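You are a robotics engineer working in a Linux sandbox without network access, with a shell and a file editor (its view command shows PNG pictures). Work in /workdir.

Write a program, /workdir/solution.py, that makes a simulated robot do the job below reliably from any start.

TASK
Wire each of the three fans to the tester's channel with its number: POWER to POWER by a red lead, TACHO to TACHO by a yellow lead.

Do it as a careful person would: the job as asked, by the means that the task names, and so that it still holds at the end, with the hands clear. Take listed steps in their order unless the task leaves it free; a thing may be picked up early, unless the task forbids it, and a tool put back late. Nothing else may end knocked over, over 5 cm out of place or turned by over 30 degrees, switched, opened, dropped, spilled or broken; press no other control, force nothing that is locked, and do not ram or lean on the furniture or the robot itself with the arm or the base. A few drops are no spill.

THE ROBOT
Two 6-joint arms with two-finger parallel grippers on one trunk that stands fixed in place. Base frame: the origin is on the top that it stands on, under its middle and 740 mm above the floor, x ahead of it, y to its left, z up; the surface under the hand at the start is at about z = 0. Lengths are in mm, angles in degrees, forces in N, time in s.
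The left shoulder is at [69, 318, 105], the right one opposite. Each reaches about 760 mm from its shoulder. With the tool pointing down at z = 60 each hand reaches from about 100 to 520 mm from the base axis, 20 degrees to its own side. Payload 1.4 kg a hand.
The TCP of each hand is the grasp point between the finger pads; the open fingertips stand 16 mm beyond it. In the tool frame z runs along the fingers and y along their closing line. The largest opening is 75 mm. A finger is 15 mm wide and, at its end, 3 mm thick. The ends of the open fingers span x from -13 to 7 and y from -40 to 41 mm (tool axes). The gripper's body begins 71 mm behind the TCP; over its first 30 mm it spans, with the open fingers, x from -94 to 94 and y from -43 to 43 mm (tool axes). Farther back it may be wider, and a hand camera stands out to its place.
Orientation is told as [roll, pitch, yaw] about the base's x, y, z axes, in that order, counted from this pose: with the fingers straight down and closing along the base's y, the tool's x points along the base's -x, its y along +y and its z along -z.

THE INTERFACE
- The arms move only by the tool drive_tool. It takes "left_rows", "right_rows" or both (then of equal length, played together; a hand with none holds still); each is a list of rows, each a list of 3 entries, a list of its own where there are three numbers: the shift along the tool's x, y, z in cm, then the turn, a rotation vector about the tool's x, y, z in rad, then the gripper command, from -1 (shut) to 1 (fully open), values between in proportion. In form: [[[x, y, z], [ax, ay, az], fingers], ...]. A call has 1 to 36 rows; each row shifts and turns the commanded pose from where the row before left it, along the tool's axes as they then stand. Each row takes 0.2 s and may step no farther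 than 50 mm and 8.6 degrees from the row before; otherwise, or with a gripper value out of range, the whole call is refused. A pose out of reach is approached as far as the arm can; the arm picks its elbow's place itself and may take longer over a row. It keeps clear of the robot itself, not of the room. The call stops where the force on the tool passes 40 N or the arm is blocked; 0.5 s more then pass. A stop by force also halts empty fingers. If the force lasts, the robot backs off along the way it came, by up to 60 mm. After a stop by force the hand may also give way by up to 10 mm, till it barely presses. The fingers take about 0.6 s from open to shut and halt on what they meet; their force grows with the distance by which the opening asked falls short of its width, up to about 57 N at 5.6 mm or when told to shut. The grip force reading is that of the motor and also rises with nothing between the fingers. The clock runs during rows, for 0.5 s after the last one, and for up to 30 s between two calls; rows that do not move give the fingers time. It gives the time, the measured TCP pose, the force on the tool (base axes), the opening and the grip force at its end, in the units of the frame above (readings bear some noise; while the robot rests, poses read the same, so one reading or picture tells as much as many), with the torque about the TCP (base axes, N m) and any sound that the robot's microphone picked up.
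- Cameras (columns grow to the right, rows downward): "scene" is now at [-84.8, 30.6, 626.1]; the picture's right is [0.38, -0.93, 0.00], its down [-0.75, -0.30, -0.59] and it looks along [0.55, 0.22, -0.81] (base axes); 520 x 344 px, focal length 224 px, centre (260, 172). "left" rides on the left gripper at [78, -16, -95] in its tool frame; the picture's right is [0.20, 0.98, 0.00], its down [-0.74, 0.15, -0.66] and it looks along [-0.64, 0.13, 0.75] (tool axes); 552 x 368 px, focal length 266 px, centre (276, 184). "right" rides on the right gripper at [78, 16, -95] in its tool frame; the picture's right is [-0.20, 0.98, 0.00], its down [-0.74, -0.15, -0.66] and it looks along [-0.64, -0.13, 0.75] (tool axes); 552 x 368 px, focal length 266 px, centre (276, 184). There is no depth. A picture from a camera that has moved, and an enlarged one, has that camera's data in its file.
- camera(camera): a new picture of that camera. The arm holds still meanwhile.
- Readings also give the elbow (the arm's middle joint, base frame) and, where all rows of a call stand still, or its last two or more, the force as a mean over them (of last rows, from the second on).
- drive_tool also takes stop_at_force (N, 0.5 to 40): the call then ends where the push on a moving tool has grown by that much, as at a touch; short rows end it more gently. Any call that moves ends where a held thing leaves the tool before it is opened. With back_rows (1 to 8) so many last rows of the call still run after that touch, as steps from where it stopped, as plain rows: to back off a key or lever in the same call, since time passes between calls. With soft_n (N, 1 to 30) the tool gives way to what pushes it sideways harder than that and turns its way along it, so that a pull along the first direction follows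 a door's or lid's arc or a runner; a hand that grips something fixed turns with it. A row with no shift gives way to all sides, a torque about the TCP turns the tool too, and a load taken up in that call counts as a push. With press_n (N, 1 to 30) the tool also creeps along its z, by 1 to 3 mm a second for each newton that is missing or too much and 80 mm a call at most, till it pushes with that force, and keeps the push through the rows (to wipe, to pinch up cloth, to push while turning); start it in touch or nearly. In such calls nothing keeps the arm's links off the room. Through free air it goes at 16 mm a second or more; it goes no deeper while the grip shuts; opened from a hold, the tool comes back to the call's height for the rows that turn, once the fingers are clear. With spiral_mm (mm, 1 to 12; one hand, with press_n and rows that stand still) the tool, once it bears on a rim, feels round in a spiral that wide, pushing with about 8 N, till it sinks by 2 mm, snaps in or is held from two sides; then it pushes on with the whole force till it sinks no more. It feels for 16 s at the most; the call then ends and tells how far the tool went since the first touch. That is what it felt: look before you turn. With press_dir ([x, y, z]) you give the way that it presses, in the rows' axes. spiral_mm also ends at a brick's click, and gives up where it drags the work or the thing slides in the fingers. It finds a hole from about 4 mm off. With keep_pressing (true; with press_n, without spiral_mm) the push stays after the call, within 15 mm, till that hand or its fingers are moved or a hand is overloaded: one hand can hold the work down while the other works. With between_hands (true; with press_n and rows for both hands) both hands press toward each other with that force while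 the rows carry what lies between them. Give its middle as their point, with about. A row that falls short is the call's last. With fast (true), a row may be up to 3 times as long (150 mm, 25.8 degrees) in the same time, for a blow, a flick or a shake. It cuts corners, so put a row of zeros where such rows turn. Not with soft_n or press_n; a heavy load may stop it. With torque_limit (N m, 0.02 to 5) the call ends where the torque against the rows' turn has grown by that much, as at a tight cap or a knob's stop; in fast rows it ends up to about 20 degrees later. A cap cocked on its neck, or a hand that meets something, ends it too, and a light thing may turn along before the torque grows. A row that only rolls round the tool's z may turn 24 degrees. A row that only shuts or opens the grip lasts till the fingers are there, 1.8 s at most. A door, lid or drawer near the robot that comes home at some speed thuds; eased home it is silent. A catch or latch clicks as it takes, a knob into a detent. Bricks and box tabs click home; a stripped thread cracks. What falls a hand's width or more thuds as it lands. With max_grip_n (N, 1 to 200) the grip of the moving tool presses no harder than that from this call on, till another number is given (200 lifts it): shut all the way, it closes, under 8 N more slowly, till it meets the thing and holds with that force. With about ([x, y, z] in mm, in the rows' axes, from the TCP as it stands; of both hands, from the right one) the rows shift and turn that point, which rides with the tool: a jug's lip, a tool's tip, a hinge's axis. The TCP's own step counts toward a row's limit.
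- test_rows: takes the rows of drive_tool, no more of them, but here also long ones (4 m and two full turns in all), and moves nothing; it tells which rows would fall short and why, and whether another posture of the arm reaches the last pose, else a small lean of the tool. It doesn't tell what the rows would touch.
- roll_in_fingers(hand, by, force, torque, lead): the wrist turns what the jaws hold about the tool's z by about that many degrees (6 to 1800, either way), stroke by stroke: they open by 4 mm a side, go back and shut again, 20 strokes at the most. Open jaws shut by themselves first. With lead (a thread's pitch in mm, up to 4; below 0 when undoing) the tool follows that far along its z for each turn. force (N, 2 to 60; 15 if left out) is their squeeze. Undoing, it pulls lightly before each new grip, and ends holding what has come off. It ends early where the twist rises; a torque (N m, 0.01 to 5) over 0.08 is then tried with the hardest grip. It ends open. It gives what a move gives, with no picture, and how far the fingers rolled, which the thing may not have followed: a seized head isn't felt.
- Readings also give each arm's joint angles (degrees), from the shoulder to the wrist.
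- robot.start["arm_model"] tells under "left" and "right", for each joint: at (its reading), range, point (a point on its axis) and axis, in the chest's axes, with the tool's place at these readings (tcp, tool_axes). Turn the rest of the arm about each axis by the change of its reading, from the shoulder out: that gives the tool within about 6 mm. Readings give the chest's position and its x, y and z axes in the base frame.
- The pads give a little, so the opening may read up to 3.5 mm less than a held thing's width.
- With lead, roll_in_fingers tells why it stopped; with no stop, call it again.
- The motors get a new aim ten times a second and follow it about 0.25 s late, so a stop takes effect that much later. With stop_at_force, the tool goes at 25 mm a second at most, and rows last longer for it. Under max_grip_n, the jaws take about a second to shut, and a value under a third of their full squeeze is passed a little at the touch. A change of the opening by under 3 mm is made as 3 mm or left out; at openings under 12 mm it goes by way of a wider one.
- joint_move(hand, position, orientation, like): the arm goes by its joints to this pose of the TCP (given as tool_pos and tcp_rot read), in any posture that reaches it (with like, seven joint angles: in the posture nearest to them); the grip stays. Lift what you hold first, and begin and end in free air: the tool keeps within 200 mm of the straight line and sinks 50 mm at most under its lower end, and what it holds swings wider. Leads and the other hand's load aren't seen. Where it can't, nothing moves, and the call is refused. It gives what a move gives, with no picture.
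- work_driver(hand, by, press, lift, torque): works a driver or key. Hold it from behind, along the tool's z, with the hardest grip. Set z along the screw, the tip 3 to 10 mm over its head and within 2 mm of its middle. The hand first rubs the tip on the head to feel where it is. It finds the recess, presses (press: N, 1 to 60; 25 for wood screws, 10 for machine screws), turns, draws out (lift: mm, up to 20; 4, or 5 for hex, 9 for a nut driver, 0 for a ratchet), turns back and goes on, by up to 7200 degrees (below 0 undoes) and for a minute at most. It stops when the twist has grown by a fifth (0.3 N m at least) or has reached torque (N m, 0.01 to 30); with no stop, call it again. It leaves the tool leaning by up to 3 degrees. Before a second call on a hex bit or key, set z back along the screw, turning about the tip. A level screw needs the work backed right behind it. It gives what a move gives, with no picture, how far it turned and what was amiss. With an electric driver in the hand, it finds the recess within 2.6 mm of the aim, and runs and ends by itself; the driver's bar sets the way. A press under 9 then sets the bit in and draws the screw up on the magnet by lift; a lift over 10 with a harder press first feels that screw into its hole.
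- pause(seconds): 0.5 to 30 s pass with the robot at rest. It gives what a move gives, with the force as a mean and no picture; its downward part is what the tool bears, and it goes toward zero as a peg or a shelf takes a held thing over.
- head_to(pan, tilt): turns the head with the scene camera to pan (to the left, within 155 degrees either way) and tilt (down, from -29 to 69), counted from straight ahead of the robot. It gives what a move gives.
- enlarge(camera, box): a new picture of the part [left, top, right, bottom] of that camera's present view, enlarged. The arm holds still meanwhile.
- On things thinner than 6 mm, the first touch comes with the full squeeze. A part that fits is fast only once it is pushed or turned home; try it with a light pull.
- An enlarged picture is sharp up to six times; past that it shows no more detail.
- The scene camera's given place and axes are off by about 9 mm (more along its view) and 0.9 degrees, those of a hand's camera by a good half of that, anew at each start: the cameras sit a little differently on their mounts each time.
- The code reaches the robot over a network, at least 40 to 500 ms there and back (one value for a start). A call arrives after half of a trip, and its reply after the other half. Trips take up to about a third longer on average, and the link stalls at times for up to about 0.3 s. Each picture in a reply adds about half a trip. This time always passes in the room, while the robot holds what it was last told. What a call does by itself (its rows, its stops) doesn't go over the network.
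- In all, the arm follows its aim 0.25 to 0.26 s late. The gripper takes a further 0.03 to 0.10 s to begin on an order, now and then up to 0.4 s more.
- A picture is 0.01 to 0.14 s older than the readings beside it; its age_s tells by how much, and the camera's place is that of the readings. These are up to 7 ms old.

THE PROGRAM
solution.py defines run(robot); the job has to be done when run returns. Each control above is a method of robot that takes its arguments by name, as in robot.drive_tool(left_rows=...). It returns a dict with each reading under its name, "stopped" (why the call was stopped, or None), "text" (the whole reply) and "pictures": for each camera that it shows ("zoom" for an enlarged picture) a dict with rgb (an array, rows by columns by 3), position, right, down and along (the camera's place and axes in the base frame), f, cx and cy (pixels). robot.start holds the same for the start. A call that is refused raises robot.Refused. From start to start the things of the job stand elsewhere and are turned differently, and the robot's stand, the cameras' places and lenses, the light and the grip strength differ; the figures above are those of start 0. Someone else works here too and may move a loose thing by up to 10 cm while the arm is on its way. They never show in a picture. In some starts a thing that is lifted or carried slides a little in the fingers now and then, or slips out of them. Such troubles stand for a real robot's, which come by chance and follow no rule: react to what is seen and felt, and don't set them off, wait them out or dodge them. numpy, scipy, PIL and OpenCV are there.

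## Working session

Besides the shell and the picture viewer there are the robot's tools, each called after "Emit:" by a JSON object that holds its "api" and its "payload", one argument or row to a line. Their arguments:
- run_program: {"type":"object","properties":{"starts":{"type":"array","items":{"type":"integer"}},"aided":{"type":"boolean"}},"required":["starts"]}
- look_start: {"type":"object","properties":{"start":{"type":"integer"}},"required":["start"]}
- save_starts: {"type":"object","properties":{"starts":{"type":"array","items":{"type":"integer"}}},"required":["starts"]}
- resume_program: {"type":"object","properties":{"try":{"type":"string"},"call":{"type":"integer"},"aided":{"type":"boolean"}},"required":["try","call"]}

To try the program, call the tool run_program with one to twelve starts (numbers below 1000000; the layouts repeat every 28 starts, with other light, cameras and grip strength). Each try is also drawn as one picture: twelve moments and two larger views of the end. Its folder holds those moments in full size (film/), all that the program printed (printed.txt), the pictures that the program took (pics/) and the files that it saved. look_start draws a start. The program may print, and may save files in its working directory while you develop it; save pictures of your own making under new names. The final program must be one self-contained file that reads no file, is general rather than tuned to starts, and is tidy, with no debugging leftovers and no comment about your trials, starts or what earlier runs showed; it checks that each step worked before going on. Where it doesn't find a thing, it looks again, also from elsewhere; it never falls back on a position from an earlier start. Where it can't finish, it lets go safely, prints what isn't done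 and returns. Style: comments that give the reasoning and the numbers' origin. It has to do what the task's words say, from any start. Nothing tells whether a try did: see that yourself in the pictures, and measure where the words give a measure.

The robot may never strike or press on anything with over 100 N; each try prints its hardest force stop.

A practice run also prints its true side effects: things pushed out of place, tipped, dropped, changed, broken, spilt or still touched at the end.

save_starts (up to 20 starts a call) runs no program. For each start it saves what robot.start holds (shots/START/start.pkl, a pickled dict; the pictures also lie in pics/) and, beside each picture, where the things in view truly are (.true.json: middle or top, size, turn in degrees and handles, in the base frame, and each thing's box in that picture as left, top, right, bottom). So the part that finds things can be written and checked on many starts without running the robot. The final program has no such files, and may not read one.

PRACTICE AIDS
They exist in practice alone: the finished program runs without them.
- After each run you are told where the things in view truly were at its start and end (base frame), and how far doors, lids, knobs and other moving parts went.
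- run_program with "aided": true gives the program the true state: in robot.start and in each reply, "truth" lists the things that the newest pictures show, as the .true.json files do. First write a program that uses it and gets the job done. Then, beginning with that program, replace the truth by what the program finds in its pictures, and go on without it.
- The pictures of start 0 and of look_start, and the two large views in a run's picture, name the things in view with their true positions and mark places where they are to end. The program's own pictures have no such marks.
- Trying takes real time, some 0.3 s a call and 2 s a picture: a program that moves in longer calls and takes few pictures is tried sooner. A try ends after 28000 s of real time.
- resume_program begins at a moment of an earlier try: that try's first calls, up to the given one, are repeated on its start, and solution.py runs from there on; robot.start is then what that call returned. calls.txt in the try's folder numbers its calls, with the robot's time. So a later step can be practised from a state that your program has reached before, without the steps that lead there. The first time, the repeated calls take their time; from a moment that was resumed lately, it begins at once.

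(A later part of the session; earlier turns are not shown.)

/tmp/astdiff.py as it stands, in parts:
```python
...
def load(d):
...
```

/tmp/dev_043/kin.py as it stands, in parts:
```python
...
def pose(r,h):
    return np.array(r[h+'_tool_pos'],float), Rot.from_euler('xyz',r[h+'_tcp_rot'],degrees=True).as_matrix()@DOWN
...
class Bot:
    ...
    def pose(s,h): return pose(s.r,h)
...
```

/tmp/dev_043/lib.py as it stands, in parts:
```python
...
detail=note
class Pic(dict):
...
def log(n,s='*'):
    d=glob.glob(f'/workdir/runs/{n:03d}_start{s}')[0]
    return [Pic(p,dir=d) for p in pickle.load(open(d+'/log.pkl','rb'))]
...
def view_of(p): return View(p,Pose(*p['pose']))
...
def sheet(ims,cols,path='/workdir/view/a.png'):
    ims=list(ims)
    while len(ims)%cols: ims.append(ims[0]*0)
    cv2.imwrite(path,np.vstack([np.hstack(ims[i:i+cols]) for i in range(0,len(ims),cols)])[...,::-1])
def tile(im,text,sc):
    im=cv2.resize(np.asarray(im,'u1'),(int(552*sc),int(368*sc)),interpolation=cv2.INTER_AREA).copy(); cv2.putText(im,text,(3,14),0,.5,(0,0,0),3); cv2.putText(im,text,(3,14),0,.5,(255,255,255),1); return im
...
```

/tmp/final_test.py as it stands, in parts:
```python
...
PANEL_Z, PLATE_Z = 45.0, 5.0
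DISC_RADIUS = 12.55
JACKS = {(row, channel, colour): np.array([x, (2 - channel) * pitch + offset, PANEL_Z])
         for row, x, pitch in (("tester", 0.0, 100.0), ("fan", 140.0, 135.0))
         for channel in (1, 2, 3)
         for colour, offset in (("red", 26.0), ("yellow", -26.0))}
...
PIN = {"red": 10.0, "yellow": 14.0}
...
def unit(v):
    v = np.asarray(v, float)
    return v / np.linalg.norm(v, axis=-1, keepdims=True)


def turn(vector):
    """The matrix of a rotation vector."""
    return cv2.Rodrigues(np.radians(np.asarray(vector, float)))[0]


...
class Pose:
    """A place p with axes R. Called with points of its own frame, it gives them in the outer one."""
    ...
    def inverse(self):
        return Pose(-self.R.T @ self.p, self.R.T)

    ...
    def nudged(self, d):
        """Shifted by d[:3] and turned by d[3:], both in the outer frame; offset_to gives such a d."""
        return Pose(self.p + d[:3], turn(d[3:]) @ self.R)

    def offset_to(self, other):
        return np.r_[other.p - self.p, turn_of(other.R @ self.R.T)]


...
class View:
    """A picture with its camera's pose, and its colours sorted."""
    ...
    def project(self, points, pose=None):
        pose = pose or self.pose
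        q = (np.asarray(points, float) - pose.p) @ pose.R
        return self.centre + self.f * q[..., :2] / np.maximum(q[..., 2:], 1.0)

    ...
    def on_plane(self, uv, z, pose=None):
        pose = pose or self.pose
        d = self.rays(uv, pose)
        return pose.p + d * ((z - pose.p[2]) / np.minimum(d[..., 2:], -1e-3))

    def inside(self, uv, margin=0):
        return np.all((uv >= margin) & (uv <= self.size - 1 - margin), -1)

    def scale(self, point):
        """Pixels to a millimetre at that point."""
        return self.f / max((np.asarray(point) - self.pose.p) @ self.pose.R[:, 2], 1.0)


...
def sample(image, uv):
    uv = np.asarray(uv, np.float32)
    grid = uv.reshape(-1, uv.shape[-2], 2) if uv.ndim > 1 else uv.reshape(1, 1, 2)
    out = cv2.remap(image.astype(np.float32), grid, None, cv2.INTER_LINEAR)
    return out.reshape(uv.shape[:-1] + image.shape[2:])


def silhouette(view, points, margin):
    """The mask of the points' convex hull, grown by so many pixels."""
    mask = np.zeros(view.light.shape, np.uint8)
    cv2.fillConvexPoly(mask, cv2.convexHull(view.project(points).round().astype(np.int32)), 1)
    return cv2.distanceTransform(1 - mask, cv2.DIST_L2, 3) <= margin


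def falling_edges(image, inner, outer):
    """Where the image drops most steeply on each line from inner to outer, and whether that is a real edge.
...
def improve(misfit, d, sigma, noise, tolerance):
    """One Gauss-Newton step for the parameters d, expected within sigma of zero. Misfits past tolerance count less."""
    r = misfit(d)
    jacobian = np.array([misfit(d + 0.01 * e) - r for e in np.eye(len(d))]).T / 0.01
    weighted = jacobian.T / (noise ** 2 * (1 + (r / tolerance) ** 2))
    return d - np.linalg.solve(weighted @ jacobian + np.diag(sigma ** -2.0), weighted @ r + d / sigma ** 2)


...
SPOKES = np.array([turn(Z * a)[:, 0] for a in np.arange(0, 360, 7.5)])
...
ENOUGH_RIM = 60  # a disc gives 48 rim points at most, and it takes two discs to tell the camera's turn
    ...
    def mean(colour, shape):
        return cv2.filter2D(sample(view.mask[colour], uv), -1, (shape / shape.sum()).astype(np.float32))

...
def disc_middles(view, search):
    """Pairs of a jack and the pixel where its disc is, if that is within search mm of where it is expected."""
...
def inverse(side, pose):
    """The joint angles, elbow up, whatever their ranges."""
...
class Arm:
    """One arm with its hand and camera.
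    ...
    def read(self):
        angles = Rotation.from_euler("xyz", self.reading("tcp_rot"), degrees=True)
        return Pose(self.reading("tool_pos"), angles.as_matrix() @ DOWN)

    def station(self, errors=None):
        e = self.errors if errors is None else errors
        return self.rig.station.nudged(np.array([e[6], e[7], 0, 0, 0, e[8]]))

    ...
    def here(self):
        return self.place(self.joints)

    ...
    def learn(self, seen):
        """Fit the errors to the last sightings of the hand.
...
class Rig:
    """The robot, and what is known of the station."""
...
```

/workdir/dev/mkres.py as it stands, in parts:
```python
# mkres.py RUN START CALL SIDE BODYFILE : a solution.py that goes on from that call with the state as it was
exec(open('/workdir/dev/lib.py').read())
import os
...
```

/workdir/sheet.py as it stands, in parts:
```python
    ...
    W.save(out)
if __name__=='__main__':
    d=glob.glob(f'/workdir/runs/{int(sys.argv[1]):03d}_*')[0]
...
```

```bash
cd /workdir; cat > /tmp/seq.py <<'E'
exec(open('/workdir/dev/lib.py').read())
import re,ast,os
out=[]
for d in sorted(glob.glob('/workdir/runs/04[34]_start*')):
    n,s=re.match(r'.*/(\d+)_start(\d+)',d).groups(); L=[p for p in log(int(n),s) if p['cam']!='scene' and p['f']<400 and 'station' in p]
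    txt=open(d+'/detail.txt').read()
    ori={int(m) for m in re.findall(r'^\[(\d+)\] orient',txt,re.M)}
    L=[p for p in L if p['n'] in ori]
    last=0
    for m in re.finditer(r"^\*\[(\d+)\] insert (\(.*?\)) yaw (-?\d+) .* (True|False)$",txt,re.M):
        c=int(m[1]); jack=ast.literal_eval(m[2])
        P=[p for p in L if max(c-45,last)<p['n']<=c and p['held']]
        P=[p for p in P if np.linalg.norm((Pose(*p['pose'])@Pose(*p['mount']).inverse()).p[:2]-JACKS[jack][:2])<45]
        if not P: continue
        before=[p for p in L if p['n']<P[0]['n'] and p['cam']==P[0]['cam']][-16:]
        hist=[({k:v for k,v in p.items() if k!='jpg'}) for p in before]
        P=P[:3]+P[3:][-3:]
        out.append(dict(run=n,s=s,call=c,jack=jack,yaw=int(m[3]),ok=m[4]=='True',P=[dict(p) for p in P],hist=hist)); last=c
pickle.dump(out,open('/tmp/seq.pkl','wb')); print(len(out),sum(len(o['P']) for o in out))
E
python3 /tmp/seq.py; ls -la /tmp/seq.pkl
cat > /tmp/loc.py <<'E'
exec(open('/workdir/dev/lib.py').read())
MODE=sys.argv[1]
SEATED=[]
def disc_edges2(view, reach):
    edges, centres = [np.zeros((0, 2))], [np.zeros((0, 3))]
    for key, jack in JACKS.items():
        colour=key[2]
        pixel = 1 / view.scale(jack)
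        if not view.inside(view.project(jack), -DISC_RADIUS / pixel) or pixel > 4 or pixel < 0.02:
            continue
        if 'g' in MODE and unit(view.pose.p-jack)[2]<0.4: continue
        span = min(reach + 3 * pixel, 8.0)
        inner, outer = (view.project(jack + SPOKES * (DISC_RADIUS + d)) for d in (-span, span))
        uv, found = falling_edges(view.tint[colour], inner, outer)
        skip = unit(outer - inner) * (2.5 + 0.3 / pixel)
        within, beyond = (sample(view.tint[colour], uv + s) for s in (-skip, skip))
        bright_in, bright_out = (sample(view.light, uv + s) for s in (-skip, skip))
        found &= view.inside(uv + skip) & view.inside(uv - skip) & (within > 0.15 * bright_in + 5)
        found &= (np.abs(beyond) < 0.35 * within) & (bright_out > 0.95 * bright_in)
        if 's' in MODE and key in SEATED:
            found &= SPOKES @ unit((view.pose.p-jack)*[1,1,0]) > -0.35
        if found.sum() >= 10:
            edges.append(uv[found])
            centres.append(np.tile(jack, (found.sum(), 1)))
    return np.vstack(edges), np.vstack(centres)
def locate2(view, search):
    guess, sigma = view.pose, np.array([8.0] * 3 + [2.0] * 3)
    beginnings = [np.zeros(6)]
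    pairs = disc_middles(view, search)
    if pairs:
        jacks, middles = (np.array(a) for a in zip(*pairs))
        d = np.zeros(6)
        for tolerance in (30, 10, 5, 3, 3):
            d = improve(lambda d: (view.on_plane(middles, PANEL_Z, guess.nudged(d)) - jacks)[:, :2].ravel(),
                        d, sigma, 2.0, tolerance)
        beginnings.append(d)
    best = (0, guess)
    for d in beginnings:
        for reach in (6.0, 4.0, 2.0, 1.0):
            view.pose = guess.nudged(d)
            uv, centres = disc_edges2(view, reach)
            if len(uv) == 0:
                break
            pixel = np.linalg.norm(centres - view.pose.p, axis=1) / view.f
            if 'p' in MODE:
                def radius(uv): return np.linalg.norm(view.on_plane(uv, PANEL_Z) - centres, axis=1)
                pixel=np.hypot(*((radius(uv+step)-radius(uv-step))*5 for step in np.eye(2)/10))
            def misfit(d):
                radius = np.linalg.norm(view.on_plane(uv, PANEL_Z, guess.nudged(d)) - centres, axis=1)
                return (radius - DISC_RADIUS + 0.4 * pixel) / (0.05 + 0.4 * pixel)
            for tolerance in (8, 4, 2, 1.5):
                d = improve(misfit, d, sigma, 3.0, tolerance * reach)
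        else:
            best = max(best, (int((np.abs(misfit(d)) < 2.5).sum()), guess.nudged(d)), key=lambda c: c[0])
    view.pose = best[1]
    return best[0]
def replay(o,locate):
    global SEATED
    p=o['hist'][-1]; rig=Rig.__new__(Rig); a=Arm.__new__(Arm); a.rig=rig; a.side=p['cam']
    e=p['errors']; st=Pose(*p['station']); rig.station=Pose(st.p-[e[6],e[7],0],turn(-Z*e[8])@st.R)
    a.errors=e.copy(); a.mount=Pose(*p['mount']); a.sightings=[]
    for h in o['hist']:
        rig.reply=h['r']; a.sightings.append((a.joints,Pose(*h['pose'])@a.mount.inverse()))
    res=[]
    for p in o['P']:
        p=Pic(p); rig.reply=p['r']; SEATED=p['seated']; v=View(p,a.here@a.mount); n=locate(v,12)
        if n>=ENOUGH_RIM: a.learn(v.pose@a.mount.inverse())
        tip=(a.here@Pose(*p['held']))(Z*PIN[o['jack'][2]])-JACKS[o['jack']]
        res.append(np.r_[tip,n,(rig.station.inverse()@a.read).offset_to(a.here)])
    return np.array(res)
if __name__=='__main__':
    S=pickle.load(open('/tmp/seq.pkl','rb'))
    if len(sys.argv)>2: S=[o for o in S if o['s'] in sys.argv[2:] and o['jack']==('fan',3,'yellow')][:40:2]
    t=time.time(); R=[]
    for o in S:
        r=replay(o,locate2); R.append(({k:o[k] for k in o if k not in('P','hist')},r))
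        if len(sys.argv)>2: print(MODE,o['s'],o['call'],o['ok'],r[-2,:4].round(1),r[-1,:4].round(1))
    if len(sys.argv)==2: pickle.dump(R,open(f'/tmp/loc_{MODE}.pkl','wb'))
    print(time.time()-t)
E
export OMP_NUM_THREADS=1; (python3 /tmp/loc.py 0 67 85; python3 /tmp/loc.py p 67 85 ) > /tmp/o1 & (python3 /tmp/loc.py ps 67 85;  python3 /tmp/loc.py psg 67 85) > /tmp/o2; wait; cat /tmp/o1 /tmp/o2
```

```text
320 1896
-rw-r--r-- 1 agent agent 249622294 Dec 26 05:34 /tmp/seq.pkl
0 67 588 False [  2.2   0.8   2.3 143. ] [  4.8   1.1   2.6 147. ]
0 67 660 False [  0.2   3.3   4.  132. ] [  1.6   4.6   4.3 142. ]
0 67 765 False [  0.6   0.3   4.6 136. ] [  5.8   2.6   2.7 142. ]
0 67 830 False [  6.    0.9   1.8 145. ] [  9.9   0.6   2.6 137. ]
0 67 978 False [  1.3   1.    3.2 142. ] [  3.7   1.    3.9 146. ]
0 67 1050 False [  2.1  -0.9   4.2 128. ] [  5.4  -0.6   4.  144. ]
0 67 1272 True [ 0.9 -0.3 -2.  72. ] [  0.5  -1.  -15.3  65. ]
0 85 628 False [ -0.3  -1.2   4.6 142. ] [  5.6  -0.4   5.2 156. ]
0 85 706 False [  0.8   2.8   4.7 146. ] [  6.7   5.7   2.9 175. ]
0 85 801 False [  0.4  -0.5   4.2 157. ] [  3.8   0.2   5.2 152. ]
0 85 879 False [  2.3   3.1   3.9 155. ] [  6.9   5.8   3.  172. ]
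6.242830753326416
p 67 588 False [  2.1   0.8   2.3 170. ] [  3.9   0.5   3.4 167. ]
p 67 660 False [  1.4   4.    2.8 172. ] [  1.6   4.6   4.3 176. ]
p 67 765 False [  2.8   1.8   2.4 170. ] [  6.4   3.    2.2 147. ]
p 67 830 False [  6.7   1.4   1.2 161. ] [ 10.1   0.8   2.3 150. ]
p 67 978 False [  2.    1.4   2.4 171. ] [  4.3   1.4   3.3 172. ]
p 67 1050 False [  4.    0.3   2.1 167. ] [  6.6   0.2   2.7 164. ]
p 67 1272 True [ 0.9 -0.1 -1.8 72. ] [  0.4  -0.9 -15.1  65. ]
p 85 628 False [  3.6   2.    0.6 194. ] [  8.7   2.3   2.3 196. ]
p 85 706 False [  4.1   5.6   1.3 198. ] [  7.3   6.2   2.3 196. ]
p 85 801 False [  3.    1.6   1.4 198. ] [  6.9   2.8   2.1 198. ]
p 85 879 False [  4.3   4.9   1.7 195. ] [  7.4   6.3   2.4 189. ]
6.361757278442383
ps 67 588 False [  0.7  -0.    3.9 125. ] [  3.4   0.3   3.9 120. ]
ps 67 660 False [  0.5   3.6   3.7 126. ] [  1.3   4.5   4.6 129. ]
ps 67 765 False [  1.6   1.1   3.5 128. ] [  6.6   3.2   2.  116. ]
ps 67 830 False [  7.5   2.1   0.4 117. ] [ 10.7   1.3   1.9 116. ]
ps 67 978 False [  0.6   0.7   3.8 127. ] [  2.5   0.5   5.1 124. ]
ps 67 1050 False [  1.7  -1.1   4.6 126. ] [  3.3  -1.9   6.2 121. ]
ps 67 1272 True [ 0.9 -0.1 -1.8 68. ] [  0.4  -0.9 -15.1  62. ]
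ps 85 628 False [  4.    2.4   0.2 146. ] [  9.3   2.9   1.9 145. ]
ps 85 706 False [  5.    6.4   0.5 147. ] [  7.8   6.7   1.9 146. ]
ps 85 801 False [  4.1   2.6   0.2 146. ] [  7.7   3.6   1.4 149. ]
ps 85 879 False [  5.7   6.1   0.3 146. ] [  7.8   6.6   2.1 147. ]
6.111583709716797
psg 67 588 False [ 3.7  1.9  0.7 88. ] [ 6.   1.9  1.5 88. ]
psg 67 660 False [ 3.5  5.5  0.6 88. ] [ 3.8  6.   2.1 90. ]
psg 67 765 False [ 5.1  3.6  0.3 62. ] [ 7.7  4.1  1.1 64. ]
psg 67 830 False [ 8.   2.5  0.  64. ] [11.3  1.9  1.5 65. ]
psg 67 978 False [ 3.4  2.4  1.  89. ] [ 5.8  2.4  1.8 90. ]
psg 67 1050 False [ 5.4  1.3  0.8 88. ] [ 7.2  0.7  2.2 88. ]
psg 67 1272 True [ 0.9 -0.1 -1.8 68. ] [  0.4  -0.9 -15.1  62. ]
psg 85 628 False [ 4.   2.4  0.2 75. ] [ 9.2  2.8  2.  76. ]
psg 85 706 False [ 5.1  6.5  0.4 76. ] [ 7.8  6.7  1.9 75. ]
psg 85 801 False [ 4.1  2.6  0.3 76. ] [ 7.7  3.6  1.4 76. ]
psg 85 879 False [ 5.8  6.2  0.3 76. ] [  7.9   6.7   2.  106. ]
5.714524745941162
```

```bash
cd /workdir; export OMP_NUM_THREADS=1; (python3 /tmp/loc.py 0; python3 /tmp/loc.py pg ) > /tmp/o1 & (python3 /tmp/loc.py psg;  python3 /tmp/loc.py g) > /tmp/o2; wait; cat /tmp/o1 /tmp/o2
cat > /tmp/ev.py <<'E'
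import pickle,sys,numpy as np
np.set_printoptions(suppress=True,linewidth=200,precision=2)
for m in sys.argv[1:]:
    R=pickle.load(open(f'/tmp/loc_{m}.pkl','rb'))
    print('==',m,'unlocated',sum((r[:,3]<60).sum() for o,r in R),'of',sum(len(r) for o,r in R),' <45:',sum((r[:,3]<45).sum() for o,r in R))
    for j in sorted({o['jack'] for o,r in R}):
        T=np.array([r[-1,:3]+[0,0,10 if j[2]=='red' else 14] for o,r in R if o['jack']==j and o['ok']])
        D=np.array([r[2,4:7]-r[0,4:7] for o,r in R if o['jack']==j and len(r)>3])
        N=np.concatenate([r[:,3] for o,r in R if o['jack']==j])
        print(j[0][0],j[1],j[2][0],len(T),'seated mean',T.mean(0),'sd',T.std(0),'| drift',D.mean(0),D.std(0),'n min/med',N.min(),np.median(N),(N<60).sum())
    T=np.array([r[-1,:3]+[0,0,10 if o['jack'][2]=='red' else 14] for o,r in R if o['ok']]); print('all rms',np.sqrt((T**2).mean(0)))
E
python3 /tmp/ev.py 0 g pg psg
```

```text
187.69556283950806
169.60953617095947
166.66716027259827
165.66929936408997
== 0 unlocated 1 of 1896  <45: 0
f 1 r 26 seated mean [ 0.65 -0.11 -0.12] sd [0.49 0.24 0.34] | drift [-0.25  0.12  0.03] [0.44 0.67 0.3 ] n min/med 70.0 168.0 0
f 1 y 19 seated mean [ 0.56 -0.02 -0.16] sd [0.35 0.31 0.41] | drift [-0.02 -0.31  0.04] [0.33 0.45 0.3 ] n min/med 109.0 224.5 0
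f 2 r 26 seated mean [ 0.81 -0.08 -0.24] sd [0.57 0.23 0.55] | drift [-0.23 -0.47  0.02] [0.39 0.73 0.33] n min/med 146.0 228.5 0
f 2 y 14 seated mean [ 0.54  0.12 -0.15] sd [0.28 0.22 0.35] | drift [-0.15  0.64  0.05] [0.29 0.53 0.32] n min/med 147.0 191.0 0
f 3 r 23 seated mean [ 0.64  0.09 -0.01] sd [0.69 0.28 0.66] | drift [-0.03  0.69 -0.01] [0.33 0.69 0.4 ] n min/med 126.0 180.0 0
f 3 y 14 seated mean [ 0.62  0.1  -0.4 ] sd [0.62 0.43 0.64] | drift [-0.69 -0.04  0.18] [1.38 1.19 1.17] n min/med 56.0 150.5 1
t 1 r 23 seated mean [ 0.72  0.1  -0.06] sd [0.34 0.25 0.26] | drift [-0.13 -0.14  0.12] [0.4  0.6  0.29] n min/med 150.0 306.0 0
t 1 y 24 seated mean [ 0.83  0.04 -0.21] sd [0.65 0.18 0.37] | drift [ 0.01 -0.5   0.04] [0.2  0.39 0.21] n min/med 232.0 385.0 0
t 2 r 25 seated mean [ 0.67 -0.01 -0.12] sd [0.53 0.23 0.65] | drift [-0.01 -0.41 -0.01] [0.31 0.65 0.47] n min/med 219.0 441.0 0
t 2 y 21 seated mean [ 0.6   0.   -0.26] sd [0.57 0.16 0.6 ] | drift [0.16 0.43 0.15] [0.27 0.44 0.25] n min/med 288.0 388.0 0
t 3 r 24 seated mean [0.55 0.05 0.12] sd [0.33 0.16 0.21] | drift [0.03 0.15 0.04] [0.26 0.43 0.23] n min/med 222.0 329.0 0
t 3 y 23 seated mean [0.4  0.   0.06] sd [0.34 0.24 0.39] | drift [-0.34 -0.28  0.1 ] [0.37 0.46 0.3 ] n min/med 156.0 262.0 0
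all rms [0.82 0.26 0.51]
== g unlocated 40 of 1896  <45: 27
f 1 r 26 seated mean [ 0.66 -0.23 -0.17] sd [0.79 0.5  0.44] | drift [-0.18  0.1  -0.06] [0.37 0.69 0.43] n min/med 31.0 108.0 5
f 1 y 19 seated mean [ 0.64 -0.04 -0.21] sd [0.33 0.33 0.4 ] | drift [-0.02 -0.31 -0.  ] [0.34 0.45 0.34] n min/med 79.0 168.5 0
f 2 r 26 seated mean [ 0.87 -0.09 -0.26] sd [0.53 0.27 0.53] | drift [-0.23 -0.45  0.01] [0.39 0.74 0.34] n min/med 0.0 208.0 1
f 2 y 14 seated mean [ 0.58  0.12 -0.16] sd [0.28 0.22 0.33] | drift [-0.15  0.63  0.05] [0.29 0.53 0.31] n min/med 100.0 190.0 0
f 3 r 23 seated mean [ 0.78  0.14 -0.11] sd [0.54 0.28 0.53] | drift [ 0.02  0.74 -0.02] [0.33 0.71 0.37] n min/med 71.0 156.0 0
f 3 y 14 seated mean [ 0.76  0.28 -0.46] sd [0.62 0.61 0.63] | drift [-0.15  0.46 -0.25] [0.68 0.76 0.53] n min/med 0.0 104.0 5
t 1 r 23 seated mean [ 0.52  0.05 -0.13] sd [0.34 0.41 0.31] | drift [-0.22 -0.11  0.07] [0.66 0.63 0.46] n min/med 0.0 117.0 3
t 1 y 24 seated mean [ 0.82  0.04 -0.19] sd [0.63 0.18 0.37] | drift [-0.   -0.53  0.03] [0.45 0.42 0.26] n min/med 111.0 215.0 0
t 2 r 25 seated mean [ 0.78  0.   -0.15] sd [0.55 0.3  0.64] | drift [-0.01 -0.41 -0.01] [0.45 0.66 0.49] n min/med 0.0 238.0 16
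t 2 y 21 seated mean [ 0.55  0.   -0.29] sd [0.61 0.16 0.6 ] | drift [0.18 0.45 0.15] [0.34 0.44 0.27] n min/med 195.0 290.0 0
t 3 r 24 seated mean [0.58 0.19 0.14] sd [0.39 0.39 0.23] | drift [-0.18  0.25  0.03] [0.43 0.43 0.27] n min/med 0.0 172.0 4
t 3 y 23 seated mean [ 0.03  0.03 -0.04] sd [0.54 0.32 0.49] | drift [-0.33 -0.23  0.3 ] [0.71 0.47 0.36] n min/med 0.0 154.0 6
all rms [0.86 0.37 0.52]
== pg unlocated 32 of 1896  <45: 23
f 1 r 26 seated mean [ 0.65 -0.2  -0.15] sd [0.57 0.34 0.38] | drift [-0.13  0.09 -0.06] [0.36 0.7  0.4 ] n min/med 31.0 109.0 3
f 1 y 19 seated mean [ 0.45 -0.02 -0.17] sd [0.35 0.31 0.41] | drift [ 0.02 -0.31  0.04] [0.31 0.44 0.29] n min/med 79.0 169.0 0
f 2 r 26 seated mean [ 0.77 -0.09 -0.28] sd [0.54 0.27 0.54] | drift [-0.23 -0.46  0.03] [0.33 0.73 0.32] n min/med 0.0 209.0 1
f 2 y 14 seated mean [ 0.51  0.12 -0.16] sd [0.27 0.22 0.34] | drift [-0.07  0.65  0.08] [0.28 0.53 0.32] n min/med 100.0 190.0 0
f 3 r 23 seated mean [ 0.68  0.12 -0.12] sd [0.55 0.28 0.55] | drift [0.12 0.75 0.01] [0.31 0.69 0.35] n min/med 71.0 157.0 0
f 3 y 14 seated mean [ 0.74  0.28 -0.47] sd [0.55 0.56 0.6 ] | drift [-0.02  0.51 -0.33] [0.67 0.79 0.57] n min/med 0.0 105.0 3
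t 1 r 23 seated mean [ 0.43  0.09 -0.1 ] sd [0.34 0.29 0.32] | drift [-0.04 -0.1   0.2 ] [0.62 0.59 0.42] n min/med 0.0 118.0 2
t 1 y 24 seated mean [ 0.65  0.04 -0.2 ] sd [0.63 0.17 0.38] | drift [ 0.26 -0.52  0.12] [0.44 0.42 0.23] n min/med 112.0 220.0 0
t 2 r 25 seated mean [ 0.66  0.02 -0.16] sd [0.53 0.29 0.63] | drift [ 0.14 -0.41  0.06] [0.44 0.65 0.47] n min/med 0.0 238.0 15
t 2 y 21 seated mean [ 0.45 -0.   -0.29] sd [0.61 0.16 0.61] | drift [0.22 0.47 0.16] [0.38 0.45 0.26] n min/med 195.0 292.0 0
t 3 r 24 seated mean [0.46 0.12 0.08] sd [0.36 0.22 0.21] | drift [0.   0.26 0.15] [0.48 0.44 0.27] n min/med 0.0 177.0 2
t 3 y 23 seated mean [-0.03  0.02 -0.02] sd [0.58 0.34 0.47] | drift [-0.02 -0.23  0.31] [0.69 0.47 0.48] n min/med 0.0 155.0 6
all rms [0.77 0.32 0.51]
== psg unlocated 45 of 1896  <45: 25
f 1 r 26 seated mean [ 0.93 -0.4  -0.27] sd [0.6  0.53 0.33] | drift [ 0.01  0.1  -0.21] [0.36 0.7  0.51] n min/med 31.0 93.0 9
f 1 y 19 seated mean [ 0.49 -0.03 -0.15] sd [0.33 0.32 0.39] | drift [ 0.05 -0.33  0.02] [0.32 0.46 0.31] n min/med 79.0 161.0 0
f 2 r 26 seated mean [ 0.77 -0.09 -0.27] sd [0.54 0.27 0.55] | drift [-0.21 -0.45  0.03] [0.32 0.74 0.32] n min/med 0.0 208.5 1
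f 2 y 14 seated mean [ 0.6   0.12 -0.1 ] sd [0.27 0.22 0.34] | drift [0.03 0.69 0.07] [0.25 0.55 0.32] n min/med 86.0 174.0 0
f 3 r 23 seated mean [ 0.82  0.14 -0.14] sd [0.56 0.29 0.54] | drift [0.24 0.82 0.01] [0.32 0.71 0.33] n min/med 71.0 144.0 0
f 3 y 14 seated mean [ 1.14  0.42 -0.52] sd [0.67 0.86 0.59] | drift [ 0.18  0.56 -0.44] [0.61 0.83 0.64] n min/med 0.0 91.0 7
t 1 r 23 seated mean [ 0.75 -0.01 -0.16] sd [0.4  0.41 0.3 ] | drift [ 0.07 -0.06 -0.05] [0.7  0.6  0.48] n min/med 0.0 102.0 3
t 1 y 24 seated mean [ 0.68  0.03 -0.18] sd [0.63 0.18 0.38] | drift [ 0.21 -0.53  0.11] [0.41 0.41 0.22] n min/med 105.0 208.0 0
t 2 r 25 seated mean [ 0.66  0.02 -0.16] sd [0.53 0.29 0.63] | drift [ 0.16 -0.42  0.06] [0.45 0.65 0.48] n min/med 0.0 238.0 15
t 2 y 21 seated mean [ 0.51 -0.   -0.23] sd [0.6  0.16 0.6 ] | drift [0.2  0.52 0.15] [0.37 0.47 0.26] n min/med 181.0 266.0 0
t 3 r 24 seated mean [0.53 0.11 0.14] sd [0.37 0.22 0.22] | drift [0.04 0.24 0.11] [0.38 0.44 0.25] n min/med 0.0 157.0 2
t 3 y 23 seated mean [ 0.41  0.06 -0.07] sd [0.68 0.39 0.45] | drift [-0.12 -0.26  0.15] [0.58 0.5  0.3 ] n min/med 0.0 134.0 8
all rms [0.89 0.41 0.51]
```

```bash
cd /workdir; cat > /tmp/a.py <<'E'
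import sys; sys.argv=['x','psg']
exec(open('/tmp/loc.py').read().split("if __name__")[0])
ims=[]
for s,c in ((67,588),(85,628)):
    p=[p for p in log(44,s) if p['n']<=c and p['cam']!='scene' and p['f']<300][-1]
    SEATED=p['seated']; v=view_of(p); MODE='psg'
    for _ in range(8): n=locate2(v,12)
    print(n,(v.pose.p-p['pose'][0]).round(1),Pose(*p['pose']).offset_to(v.pose).round(1))
    MODE='0'; uv,cen=disc_edges2(v,2.0)
    K=5; x0,y0=215,85
    im=cv2.resize(np.asarray(p['rgb'])[y0:y0+180+20,x0:x0+290],None,fx=K,fy=K,interpolation=cv2.INTER_CUBIC).copy()
    f=lambda uv:((uv-[x0,y0]+.5)*K-.5)
    for P in JACKS.values(): cv2.polylines(im,[f(v.project(P+SPOKES*DISC_RADIUS)).astype('i4')],True,(0,255,255),1)
    for q in f(uv): cv2.circle(im,tuple(int(a) for a in q),2,(0,0,255),-1)
    ims.append(im[:900])
sheet([cv2.resize(i,None,fx=.7,fy=.7,interpolation=cv2.INTER_AREA) for i in ims],1)
E
python3 /tmp/a.py
```

```text
61 [ 1.7 -4.6 -5. ] [ 1.7 -4.6 -5.   1.8 -0.8  1.4]
76 [ 2.2 -0.1 -9.6] [ 2.2 -0.1 -9.6  1.2 -2.2  1. ]
```

View /workdir/view/a.png

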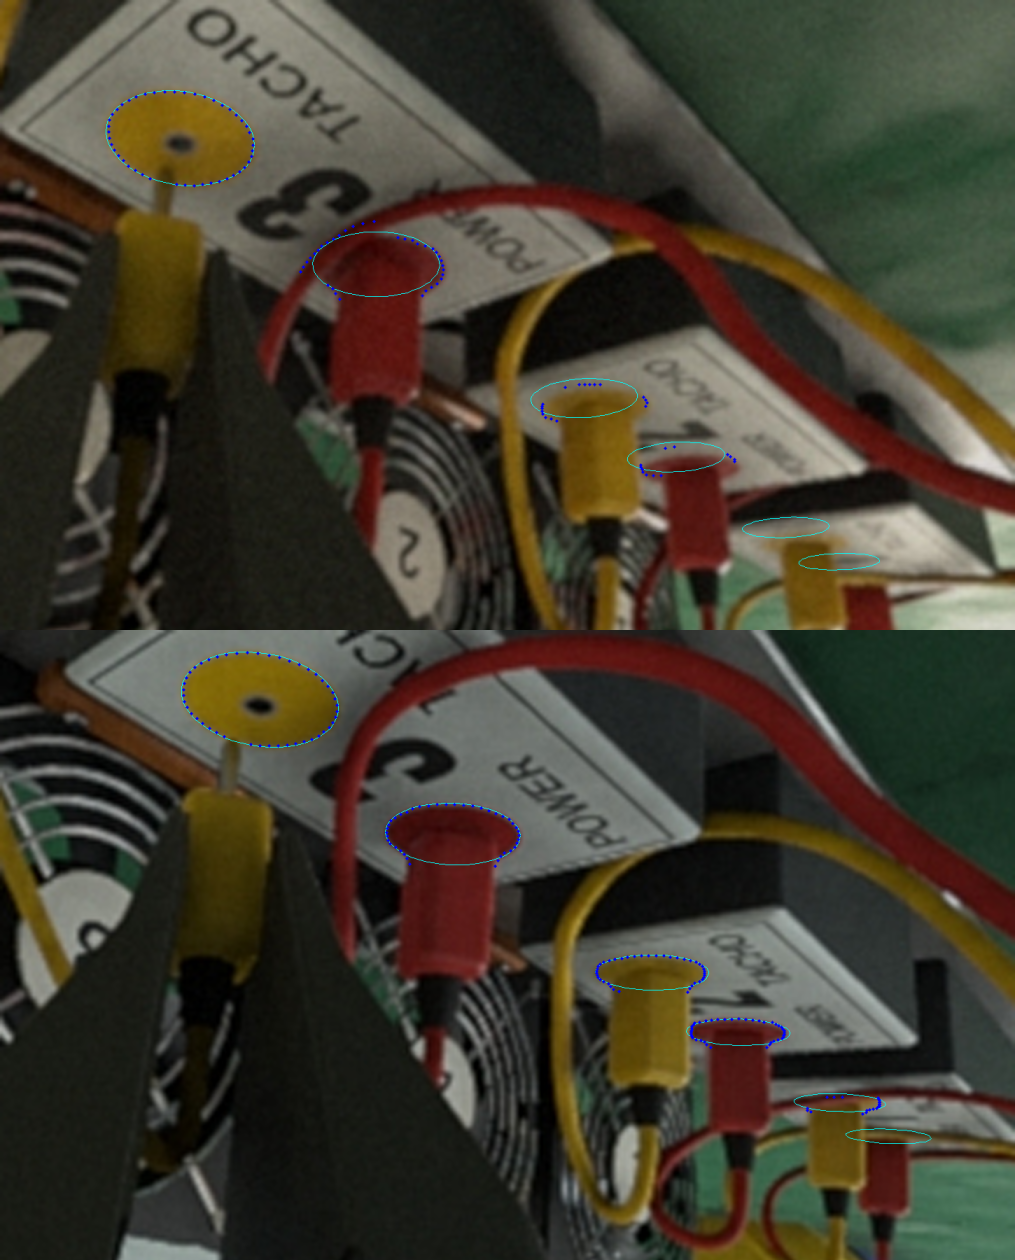

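```bash
cd /workdir; grep -h "insert (" runs/039_*/detail.txt runs/04[34]_*/detail.txt | python3 -c "
import sys,re,numpy as np
R=[]
for l in sys.stdin:
    m=re.search(r'tip \[(.*?)\].*-> \[(.*?)\] (True|False)',l)
    R.append([*map(float,m[1].split()),*map(float,m[2].split()),m[3]=='True'])
R=np.array(R)
for lo,hi in ((-20,-3),(-3,-1),(-1,0),(0,.5),(.5,1),(1,1.5),(1.5,2),(2,2.5),(2.5,3),(3,4),(4,6),(6,30)):
    m=(R[:,2]>=lo)&(R[:,2]<hi); print(lo,hi,m.sum(),int(R[m,6].sum()))
"; grep "insert (" runs/039_*/detail.txt runs/04[34]_*/detail.txt | grep False | grep -v "044_start67\|044_start85" | sed 's/runs.//; s/.detail.txt//'
python3 - <<'E'
s=open('/tmp/loc.py').read()
s=s.replace("""        if found.sum() >= 10:""","""        if 'h' in MODE and key in SEATED:
            found &= sample(silhouette(view, np.vstack([jack+SPOKES*9+Z*z for z in (0,28)]),1.5),uv)<0.5
        if found.sum() >= 10:""")
s=s.replace("""                return (radius - DISC_RADIUS + 0.4 * pixel) / (0.05 + 0.4 * pixel)""","""                return (radius - DISC_RADIUS + 0.4 * pixel) / (0.05 + 0.4 * pixel) * w""")
s=s.replace("""            def misfit(d):
                radius""","""            w=1
            if 'w' in MODE: w=np.clip(unit(view.pose.p-centres)[:,2]/0.6,0,1)**2
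            def misfit(d):
                radius""")
open('/tmp/loc.py','w').write(s)
E
export OMP_NUM_THREADS=1; (python3 /tmp/loc.py ph 67 85; python3 /tmp/loc.py pw 67 85 ) > /tmp/o1 & (python3 /tmp/loc.py phw 67 85;  python3 /tmp/loc.py w 67 85) > /tmp/o2; wait; cat /tmp/o1 /tmp/o2
```

```text
-20 -3 6 3
-3 -1 284 260
-1 0 118 104
0 0.5 23 17
0.5 1 1 0
1 1.5 0 0
1.5 2 0 0
2 2.5 1 0
2.5 3 3 0
3 4 2 0
4 6 14 0
6 30 0 0
039_start28:*[167] insert ('fan', 1, 'yellow') yaw 10 tip [ 0.6 -0.8  0.1] 0.3 0 -> [  1.1   0.4 -10.9] False
039_start28:*[390] insert ('fan', 2, 'yellow') yaw 0 tip [ 1.   0.3 -0.3] 0.3 0 -> [  1.    0.2 -10.3] False
039_start28:*[615] insert ('fan', 3, 'yellow') yaw 20 tip [-0.3  0.2 -1.5] 0.5 0 -> [ 0.3 -0.3 -9.9] False
039_start30:*[628] insert ('fan', 3, 'yellow') yaw 0 tip [-0.1 -0.3 -1.8] 0.2 0 -> [  0.6   0.  -11.1] False
039_start31:*[263] insert ('fan', 3, 'yellow') yaw 0 tip [ 0.8 -0.3 -3.2] 0.9 0 -> [  1.3  -0.1 -11.4] False
039_start35:*[590] insert ('fan', 3, 'yellow') yaw 0 tip [ 0.2 -0.1 -0.5] 0.2 0 -> [  1.7  -0.5 -10.7] False
039_start41:*[677] insert ('fan', 3, 'yellow') yaw -50 tip [-0.4 -0.8 -1.3] 0.4 0 -> [  1.   -1.  -10.5] False
039_start41:*[702] insert ('fan', 3, 'yellow') yaw 0 tip [ 0.1  0.2 -2.7] 0.2 0 -> [  0.4  -0.  -10. ] False
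039_start47:*[350] insert ('fan', 2, 'yellow') yaw 0 tip [ 0.   0.3 -2.1] 0.3 0 -> [  0.7  -0.1 -10.4] False
039_start47:*[572] insert ('fan', 3, 'yellow') yaw -30 tip [ 0.8 -0.6 -0.4] 0.4 0 -> [  1.3  -0.6 -11. ] False
043_start38:*[619] insert ('fan', 3, 'yellow') yaw 20 tip [ 0.7  0.5 -3.1] 0.5 0 -> [  1.    0.5 -11. ] False
043_start48:*[543] insert ('fan', 3, 'red') yaw 60 tip [ 0.1  0.2 -1.8] 0.3 0 -> [ 0.4  0.2 -7.2] False
043_start51:*[159] insert ('fan', 1, 'yellow') yaw 20 tip [ 0.8  0.2 -2.4] 0.5 0 -> [  1.8   0.6 -11.6] False
043_start51:*[367] insert ('fan', 2, 'yellow') yaw 0 tip [ 1.   0.1 -3.5] 0.1 0 -> [  2.3  -0.1 -10.3] False
043_start52:*[162] insert ('fan', 1, 'yellow') yaw 0 tip [-0.2 -0.7 -0.9] 0.1 0 -> [  2.2   0.1 -10.5] False
043_start52:*[368] insert ('fan', 2, 'yellow') yaw 0 tip [ 0.4  0.  -2.8] 0.2 0 -> [  0.5   0.  -10.2] False
043_start55:*[359] insert ('fan', 2, 'yellow') yaw 0 tip [ 0.5  0.2 -2.6] 0.2 0 -> [  1.6  -0.3 -10.1] False
043_start55:*[630] insert ('fan', 3, 'yellow') yaw 20 tip [-0.1 -0.5 -0.1] 0.4 0 -> [ 0.9 -0.3 -9.7] False
043_start57:*[433] insert ('tester', 2, 'red') yaw 0 tip [ 0.7 -0.  -1. ] 0.1 0 -> [ 0.8  0.  -4.7] False
043_start57:*[473] insert ('tester', 2, 'red') yaw 0 tip [ 0.7 -0.1 -1. ] 0.2 0 -> [ 0.8 -0.1 -4.6] False
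043_start57:*[524] insert ('tester', 2, 'red') yaw 0 tip [ 0.6 -0.2 -0.7] 0.3 0 -> [ 0.7 -0.2 -4.3] False
043_start57:*[572] insert ('tester', 2, 'red') yaw 0 tip [-0.1 -0.1 -1.7] 0.2 0 -> [ 0.2 -0.2 -4.9] False
043_start57:*[769] insert ('fan', 2, 'yellow') yaw 0 tip [ 0.6 -0.7 -0.5] 0.2 0 -> [  1.4  -0.  -11.1] False
043_start57:*[827] insert ('tester', 2, 'yellow') yaw 0 tip [ 0.7  0.2 -2.7] 0.3 0 -> [  0.8   0.2 -11.1] False
043_start57:*[848] insert ('tester', 2, 'yellow') yaw 0 tip [ 0.7  0.2 -2. ] 0.3 0 -> [  0.6   0.1 -11.2] False
043_start57:*[879] insert ('tester', 2, 'yellow') yaw 0 tip [ 0.6 -0.  -0.2] 0.4 0 -> [  0.3   0.  -11.4] False
043_start57:*[1072] insert ('fan', 3, 'yellow') yaw 20 tip [ 0.3 -2.2 -0.8] 0.3 0 -> [-1.7 -0.5 -0.6] False
043_start64:*[660] insert ('fan', 3, 'yellow') yaw 10 tip [ 0.1  0.2 -1.4] 0.3 0 -> [ -0.1  -0.  -10. ] False
043_start72:*[166] insert ('fan', 1, 'yellow') yaw 20 tip [-0.5  0.6 -1.2] 0.3 0 -> [  1.2   0.3 -10.8] False
043_start72:*[380] insert ('fan', 2, 'yellow') yaw 0 tip [-0.3  0.5  0.3] 0.2 0 -> [  2.4  -0.3 -11.3] False
043_start72:*[447] insert ('tester', 2, 'yellow') yaw 0 tip [ 0.4 -0.  -3. ] 0.1 0 -> [  2.6  -0.2 -12.1] False
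043_start72:*[604] insert ('fan', 3, 'yellow') yaw 0 tip [ 1.1 -1.   0.3] 0.4 0 -> [-3.6  2.1  1.3] False
043_start72:*[634] insert ('fan', 3, 'yellow') yaw 0 tip [ 1.4 -1.6  0.9] 0.2 0 -> [-0.3 -0.4  2.3] False
043_start72:*[678] insert ('fan', 3, 'yellow') yaw 0 tip [ 1.6 -1.  -0. ] 0.2 0 -> [-1.9  1.6  1.4] False
043_start72:*[709] insert ('fan', 3, 'yellow') yaw 20 tip [ 0.2 -0.5 -2. ] 0.3 0 -> [  0.8   0.1 -10.1] False
044_start56:*[389] insert ('fan', 2, 'yellow') yaw 30 tip [-0.5 -0.5 -1.4] 0.2 0 -> [  1.7   0.7 -11.2] False
044_start56:*[619] insert ('fan', 3, 'yellow') yaw 20 tip [ 1.   0.3 -1.6] 0.5 0 -> [  0.4   0.1 -10.2] False
044_start61:*[381] insert ('fan', 2, 'yellow') yaw 30 tip [ 1.1 -0.1  0.3] 0.3 0 -> [  1.    0.5 -11.1] False
044_start62:*[584] insert ('fan', 3, 'yellow') yaw 30 tip [ 0.1  0.3 -1.3] 0.5 0 -> [  0.5   0.2 -10.5] False
044_start63:*[195] insert ('fan', 1, 'yellow') yaw -30 tip [ 1.4  1.6 -0.6] 0.3 0 -> [  0.6  -0.2 -12.3] False
044_start63:*[594] insert ('fan', 3, 'yellow') yaw 30 tip [-0.7 -0.4 -1.2] 0.3 0 -> [  0.7   0.3 -10.6] False
044_start66:*[383] insert ('fan', 2, 'yellow') yaw 30 tip [ 0.4 -0.1 -2.1] 0.4 0 -> [  0.8   0.6 -10.7] False
044_start68:*[174] insert ('fan', 1, 'yellow') yaw -30 tip [ 0.6 -0.4 -0.5] 0.0 0 -> [  0.8  -0.4 -10.7] False
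044_start68:*[385] insert ('fan', 2, 'yellow') yaw 30 tip [ 0.2 -0.3 -1.7] 0.2 0 -> [  0.8   0.4 -10.9] False
044_start68:*[617] insert ('fan', 3, 'yellow') yaw 30 tip [-0.2 -0.3 -2.1] 0.1 0 -> [ 0.7  0.3 -8.9] False
044_start69:*[596] insert ('fan', 3, 'yellow') yaw 20 tip [-1.6 -2.3 -0.3] 0.5 0 -> [-4.3  0.   0.9] False
044_start69:*[620] insert ('fan', 3, 'yellow') yaw 20 tip [ 0.5  0.4 -2.5] 0.1 0 -> [  1.2   0.6 -10.5] False
ph 67 588 False [ 3.9  2.   0.6 95. ] [ 5.9  1.9  1.5 99. ]
ph 67 660 False [  3.4   5.5   0.6 101. ] [  3.8   6.    2.1 102. ]
ph 67 765 False [ 4.7  3.2  0.6 96. ] [  7.1   3.6   1.5 101. ]
ph 67 830 False [  7.6   2.1   0.4 102. ] [10.7  1.3  1.9 98. ]
ph 67 978 False [ 3.4  2.5  0.9 99. ] [  5.9   2.5   1.6 106. ]
ph 67 1050 False [  5.3   1.2   0.8 102. ] [  7.    0.6   2.3 104. ]
ph 67 1272 True [ 0.9 -0.1 -1.8 68. ] [  0.4  -0.8 -15.1  63. ]
ph 85 628 False [  4.    2.4   0.3 121. ] [  9.3   2.9   1.8 128. ]
ph 85 706 False [  5.2   6.5   0.3 135. ] [  7.9   6.7   1.8 132. ]
ph 85 801 False [  4.1   2.6   0.3 120. ] [  7.8   3.7   1.3 130. ]
ph 85 879 False [  5.9   6.3   0.1 119. ] [  8.    6.9   1.8 128. ]
7.564847469329834
pw 67 588 False [  3.6   1.8   0.8 171. ] [  5.7   1.8   1.7 173. ]
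pw 67 660 False [  3.3   5.4   0.8 177. ] [  3.7   5.9   2.2 183. ]
pw 67 765 False [  4.7   3.1   0.6 169. ] [  7.1   3.6   1.6 150. ]
pw 67 830 False [  7.6   2.1   0.3 149. ] [ 10.8   1.4   1.8 156. ]
pw 67 978 False [  3.2   2.3   1.1 177. ] [  5.6   2.3   1.9 184. ]
pw 67 1050 False [  5.3   1.2   0.8 174. ] [  7.1   0.6   2.2 178. ]
pw 67 1272 True [ 0.9 -0.1 -1.8 72. ] [  0.4  -0.9 -15.1  65. ]
pw 85 628 False [  3.9   2.3   0.4 213. ] [  9.    2.7   2.1 208. ]
pw 85 706 False [  4.9   6.3   0.5 207. ] [  7.6   6.5   2.  211. ]
pw 85 801 False [  4.    2.5   0.4 224. ] [  7.5   3.4   1.5 211. ]
pw 85 879 False [  5.7   6.1   0.3 224. ] [  7.7   6.6   2.1 211. ]
4.617925643920898
phw 67 588 False [ 3.7  1.9  0.7 97. ] [  5.9   1.9   1.6 100. ]
phw 67 660 False [  3.5   5.5   0.6 101. ] [  3.8   6.    2.1 100. ]
phw 67 765 False [ 4.8  3.2  0.6 96. ] [  7.2   3.6   1.5 105. ]
phw 67 830 False [  7.7   2.2   0.3 105. ] [ 10.8   1.4   1.8 102. ]
phw 67 978 False [ 3.4  2.5  1.  98. ] [  5.8   2.5   1.7 103. ]
phw 67 1050 False [  5.4   1.3   0.8 101. ] [  7.1   0.7   2.2 103. ]
phw 67 1272 True [ 0.9 -0.1 -1.8 68. ] [  0.4  -0.8 -15.1  63. ]
phw 85 628 False [  4.    2.4   0.2 124. ] [  9.2   2.8   2.  127. ]
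phw 85 706 False [  5.1   6.5   0.4 138. ] [  7.8   6.7   1.9 134. ]
phw 85 801 False [  4.2   2.7   0.2 137. ] [  7.7   3.6   1.3 133. ]
phw 85 879 False [  5.9   6.3   0.1 121. ] [  7.8   6.7   2.  122. ]
7.633898973464966
w 67 588 False [  2.6   1.1   1.9 183. ] [  4.8   1.1   2.6 188. ]
w 67 660 False [  2.4   4.7   1.7 184. ] [  2.8   5.4   3.1 192. ]
w 67 765 False [  3.6   2.4   1.6 189. ] [  6.    2.8   2.6 179. ]
w 67 830 False [  6.5   1.3   1.4 175. ] [  9.8   0.6   2.7 166. ]
w 67 978 False [  2.5   1.8   1.9 184. ] [  4.8   1.8   2.8 190. ]
w 67 1050 False [  4.3   0.5   1.9 182. ] [  6.3   0.    3.1 181. ]
w 67 1272 True [ 0.9 -0.3 -2.  72. ] [  0.5  -1.  -15.3  65. ]
w 85 628 False [  3.    1.5   1.2 217. ] [  8.3   2.    2.8 217. ]
w 85 706 False [  4.1   5.7   1.3 223. ] [  7.    6.    2.7 223. ]
w 85 801 False [  3.2   1.9   1.2 222. ] [  6.9   2.9   2.1 218. ]
w 85 879 False [  5.    5.5   1.1 223. ] [  7.2   6.2   2.7 212. ]
4.612478494644165
```

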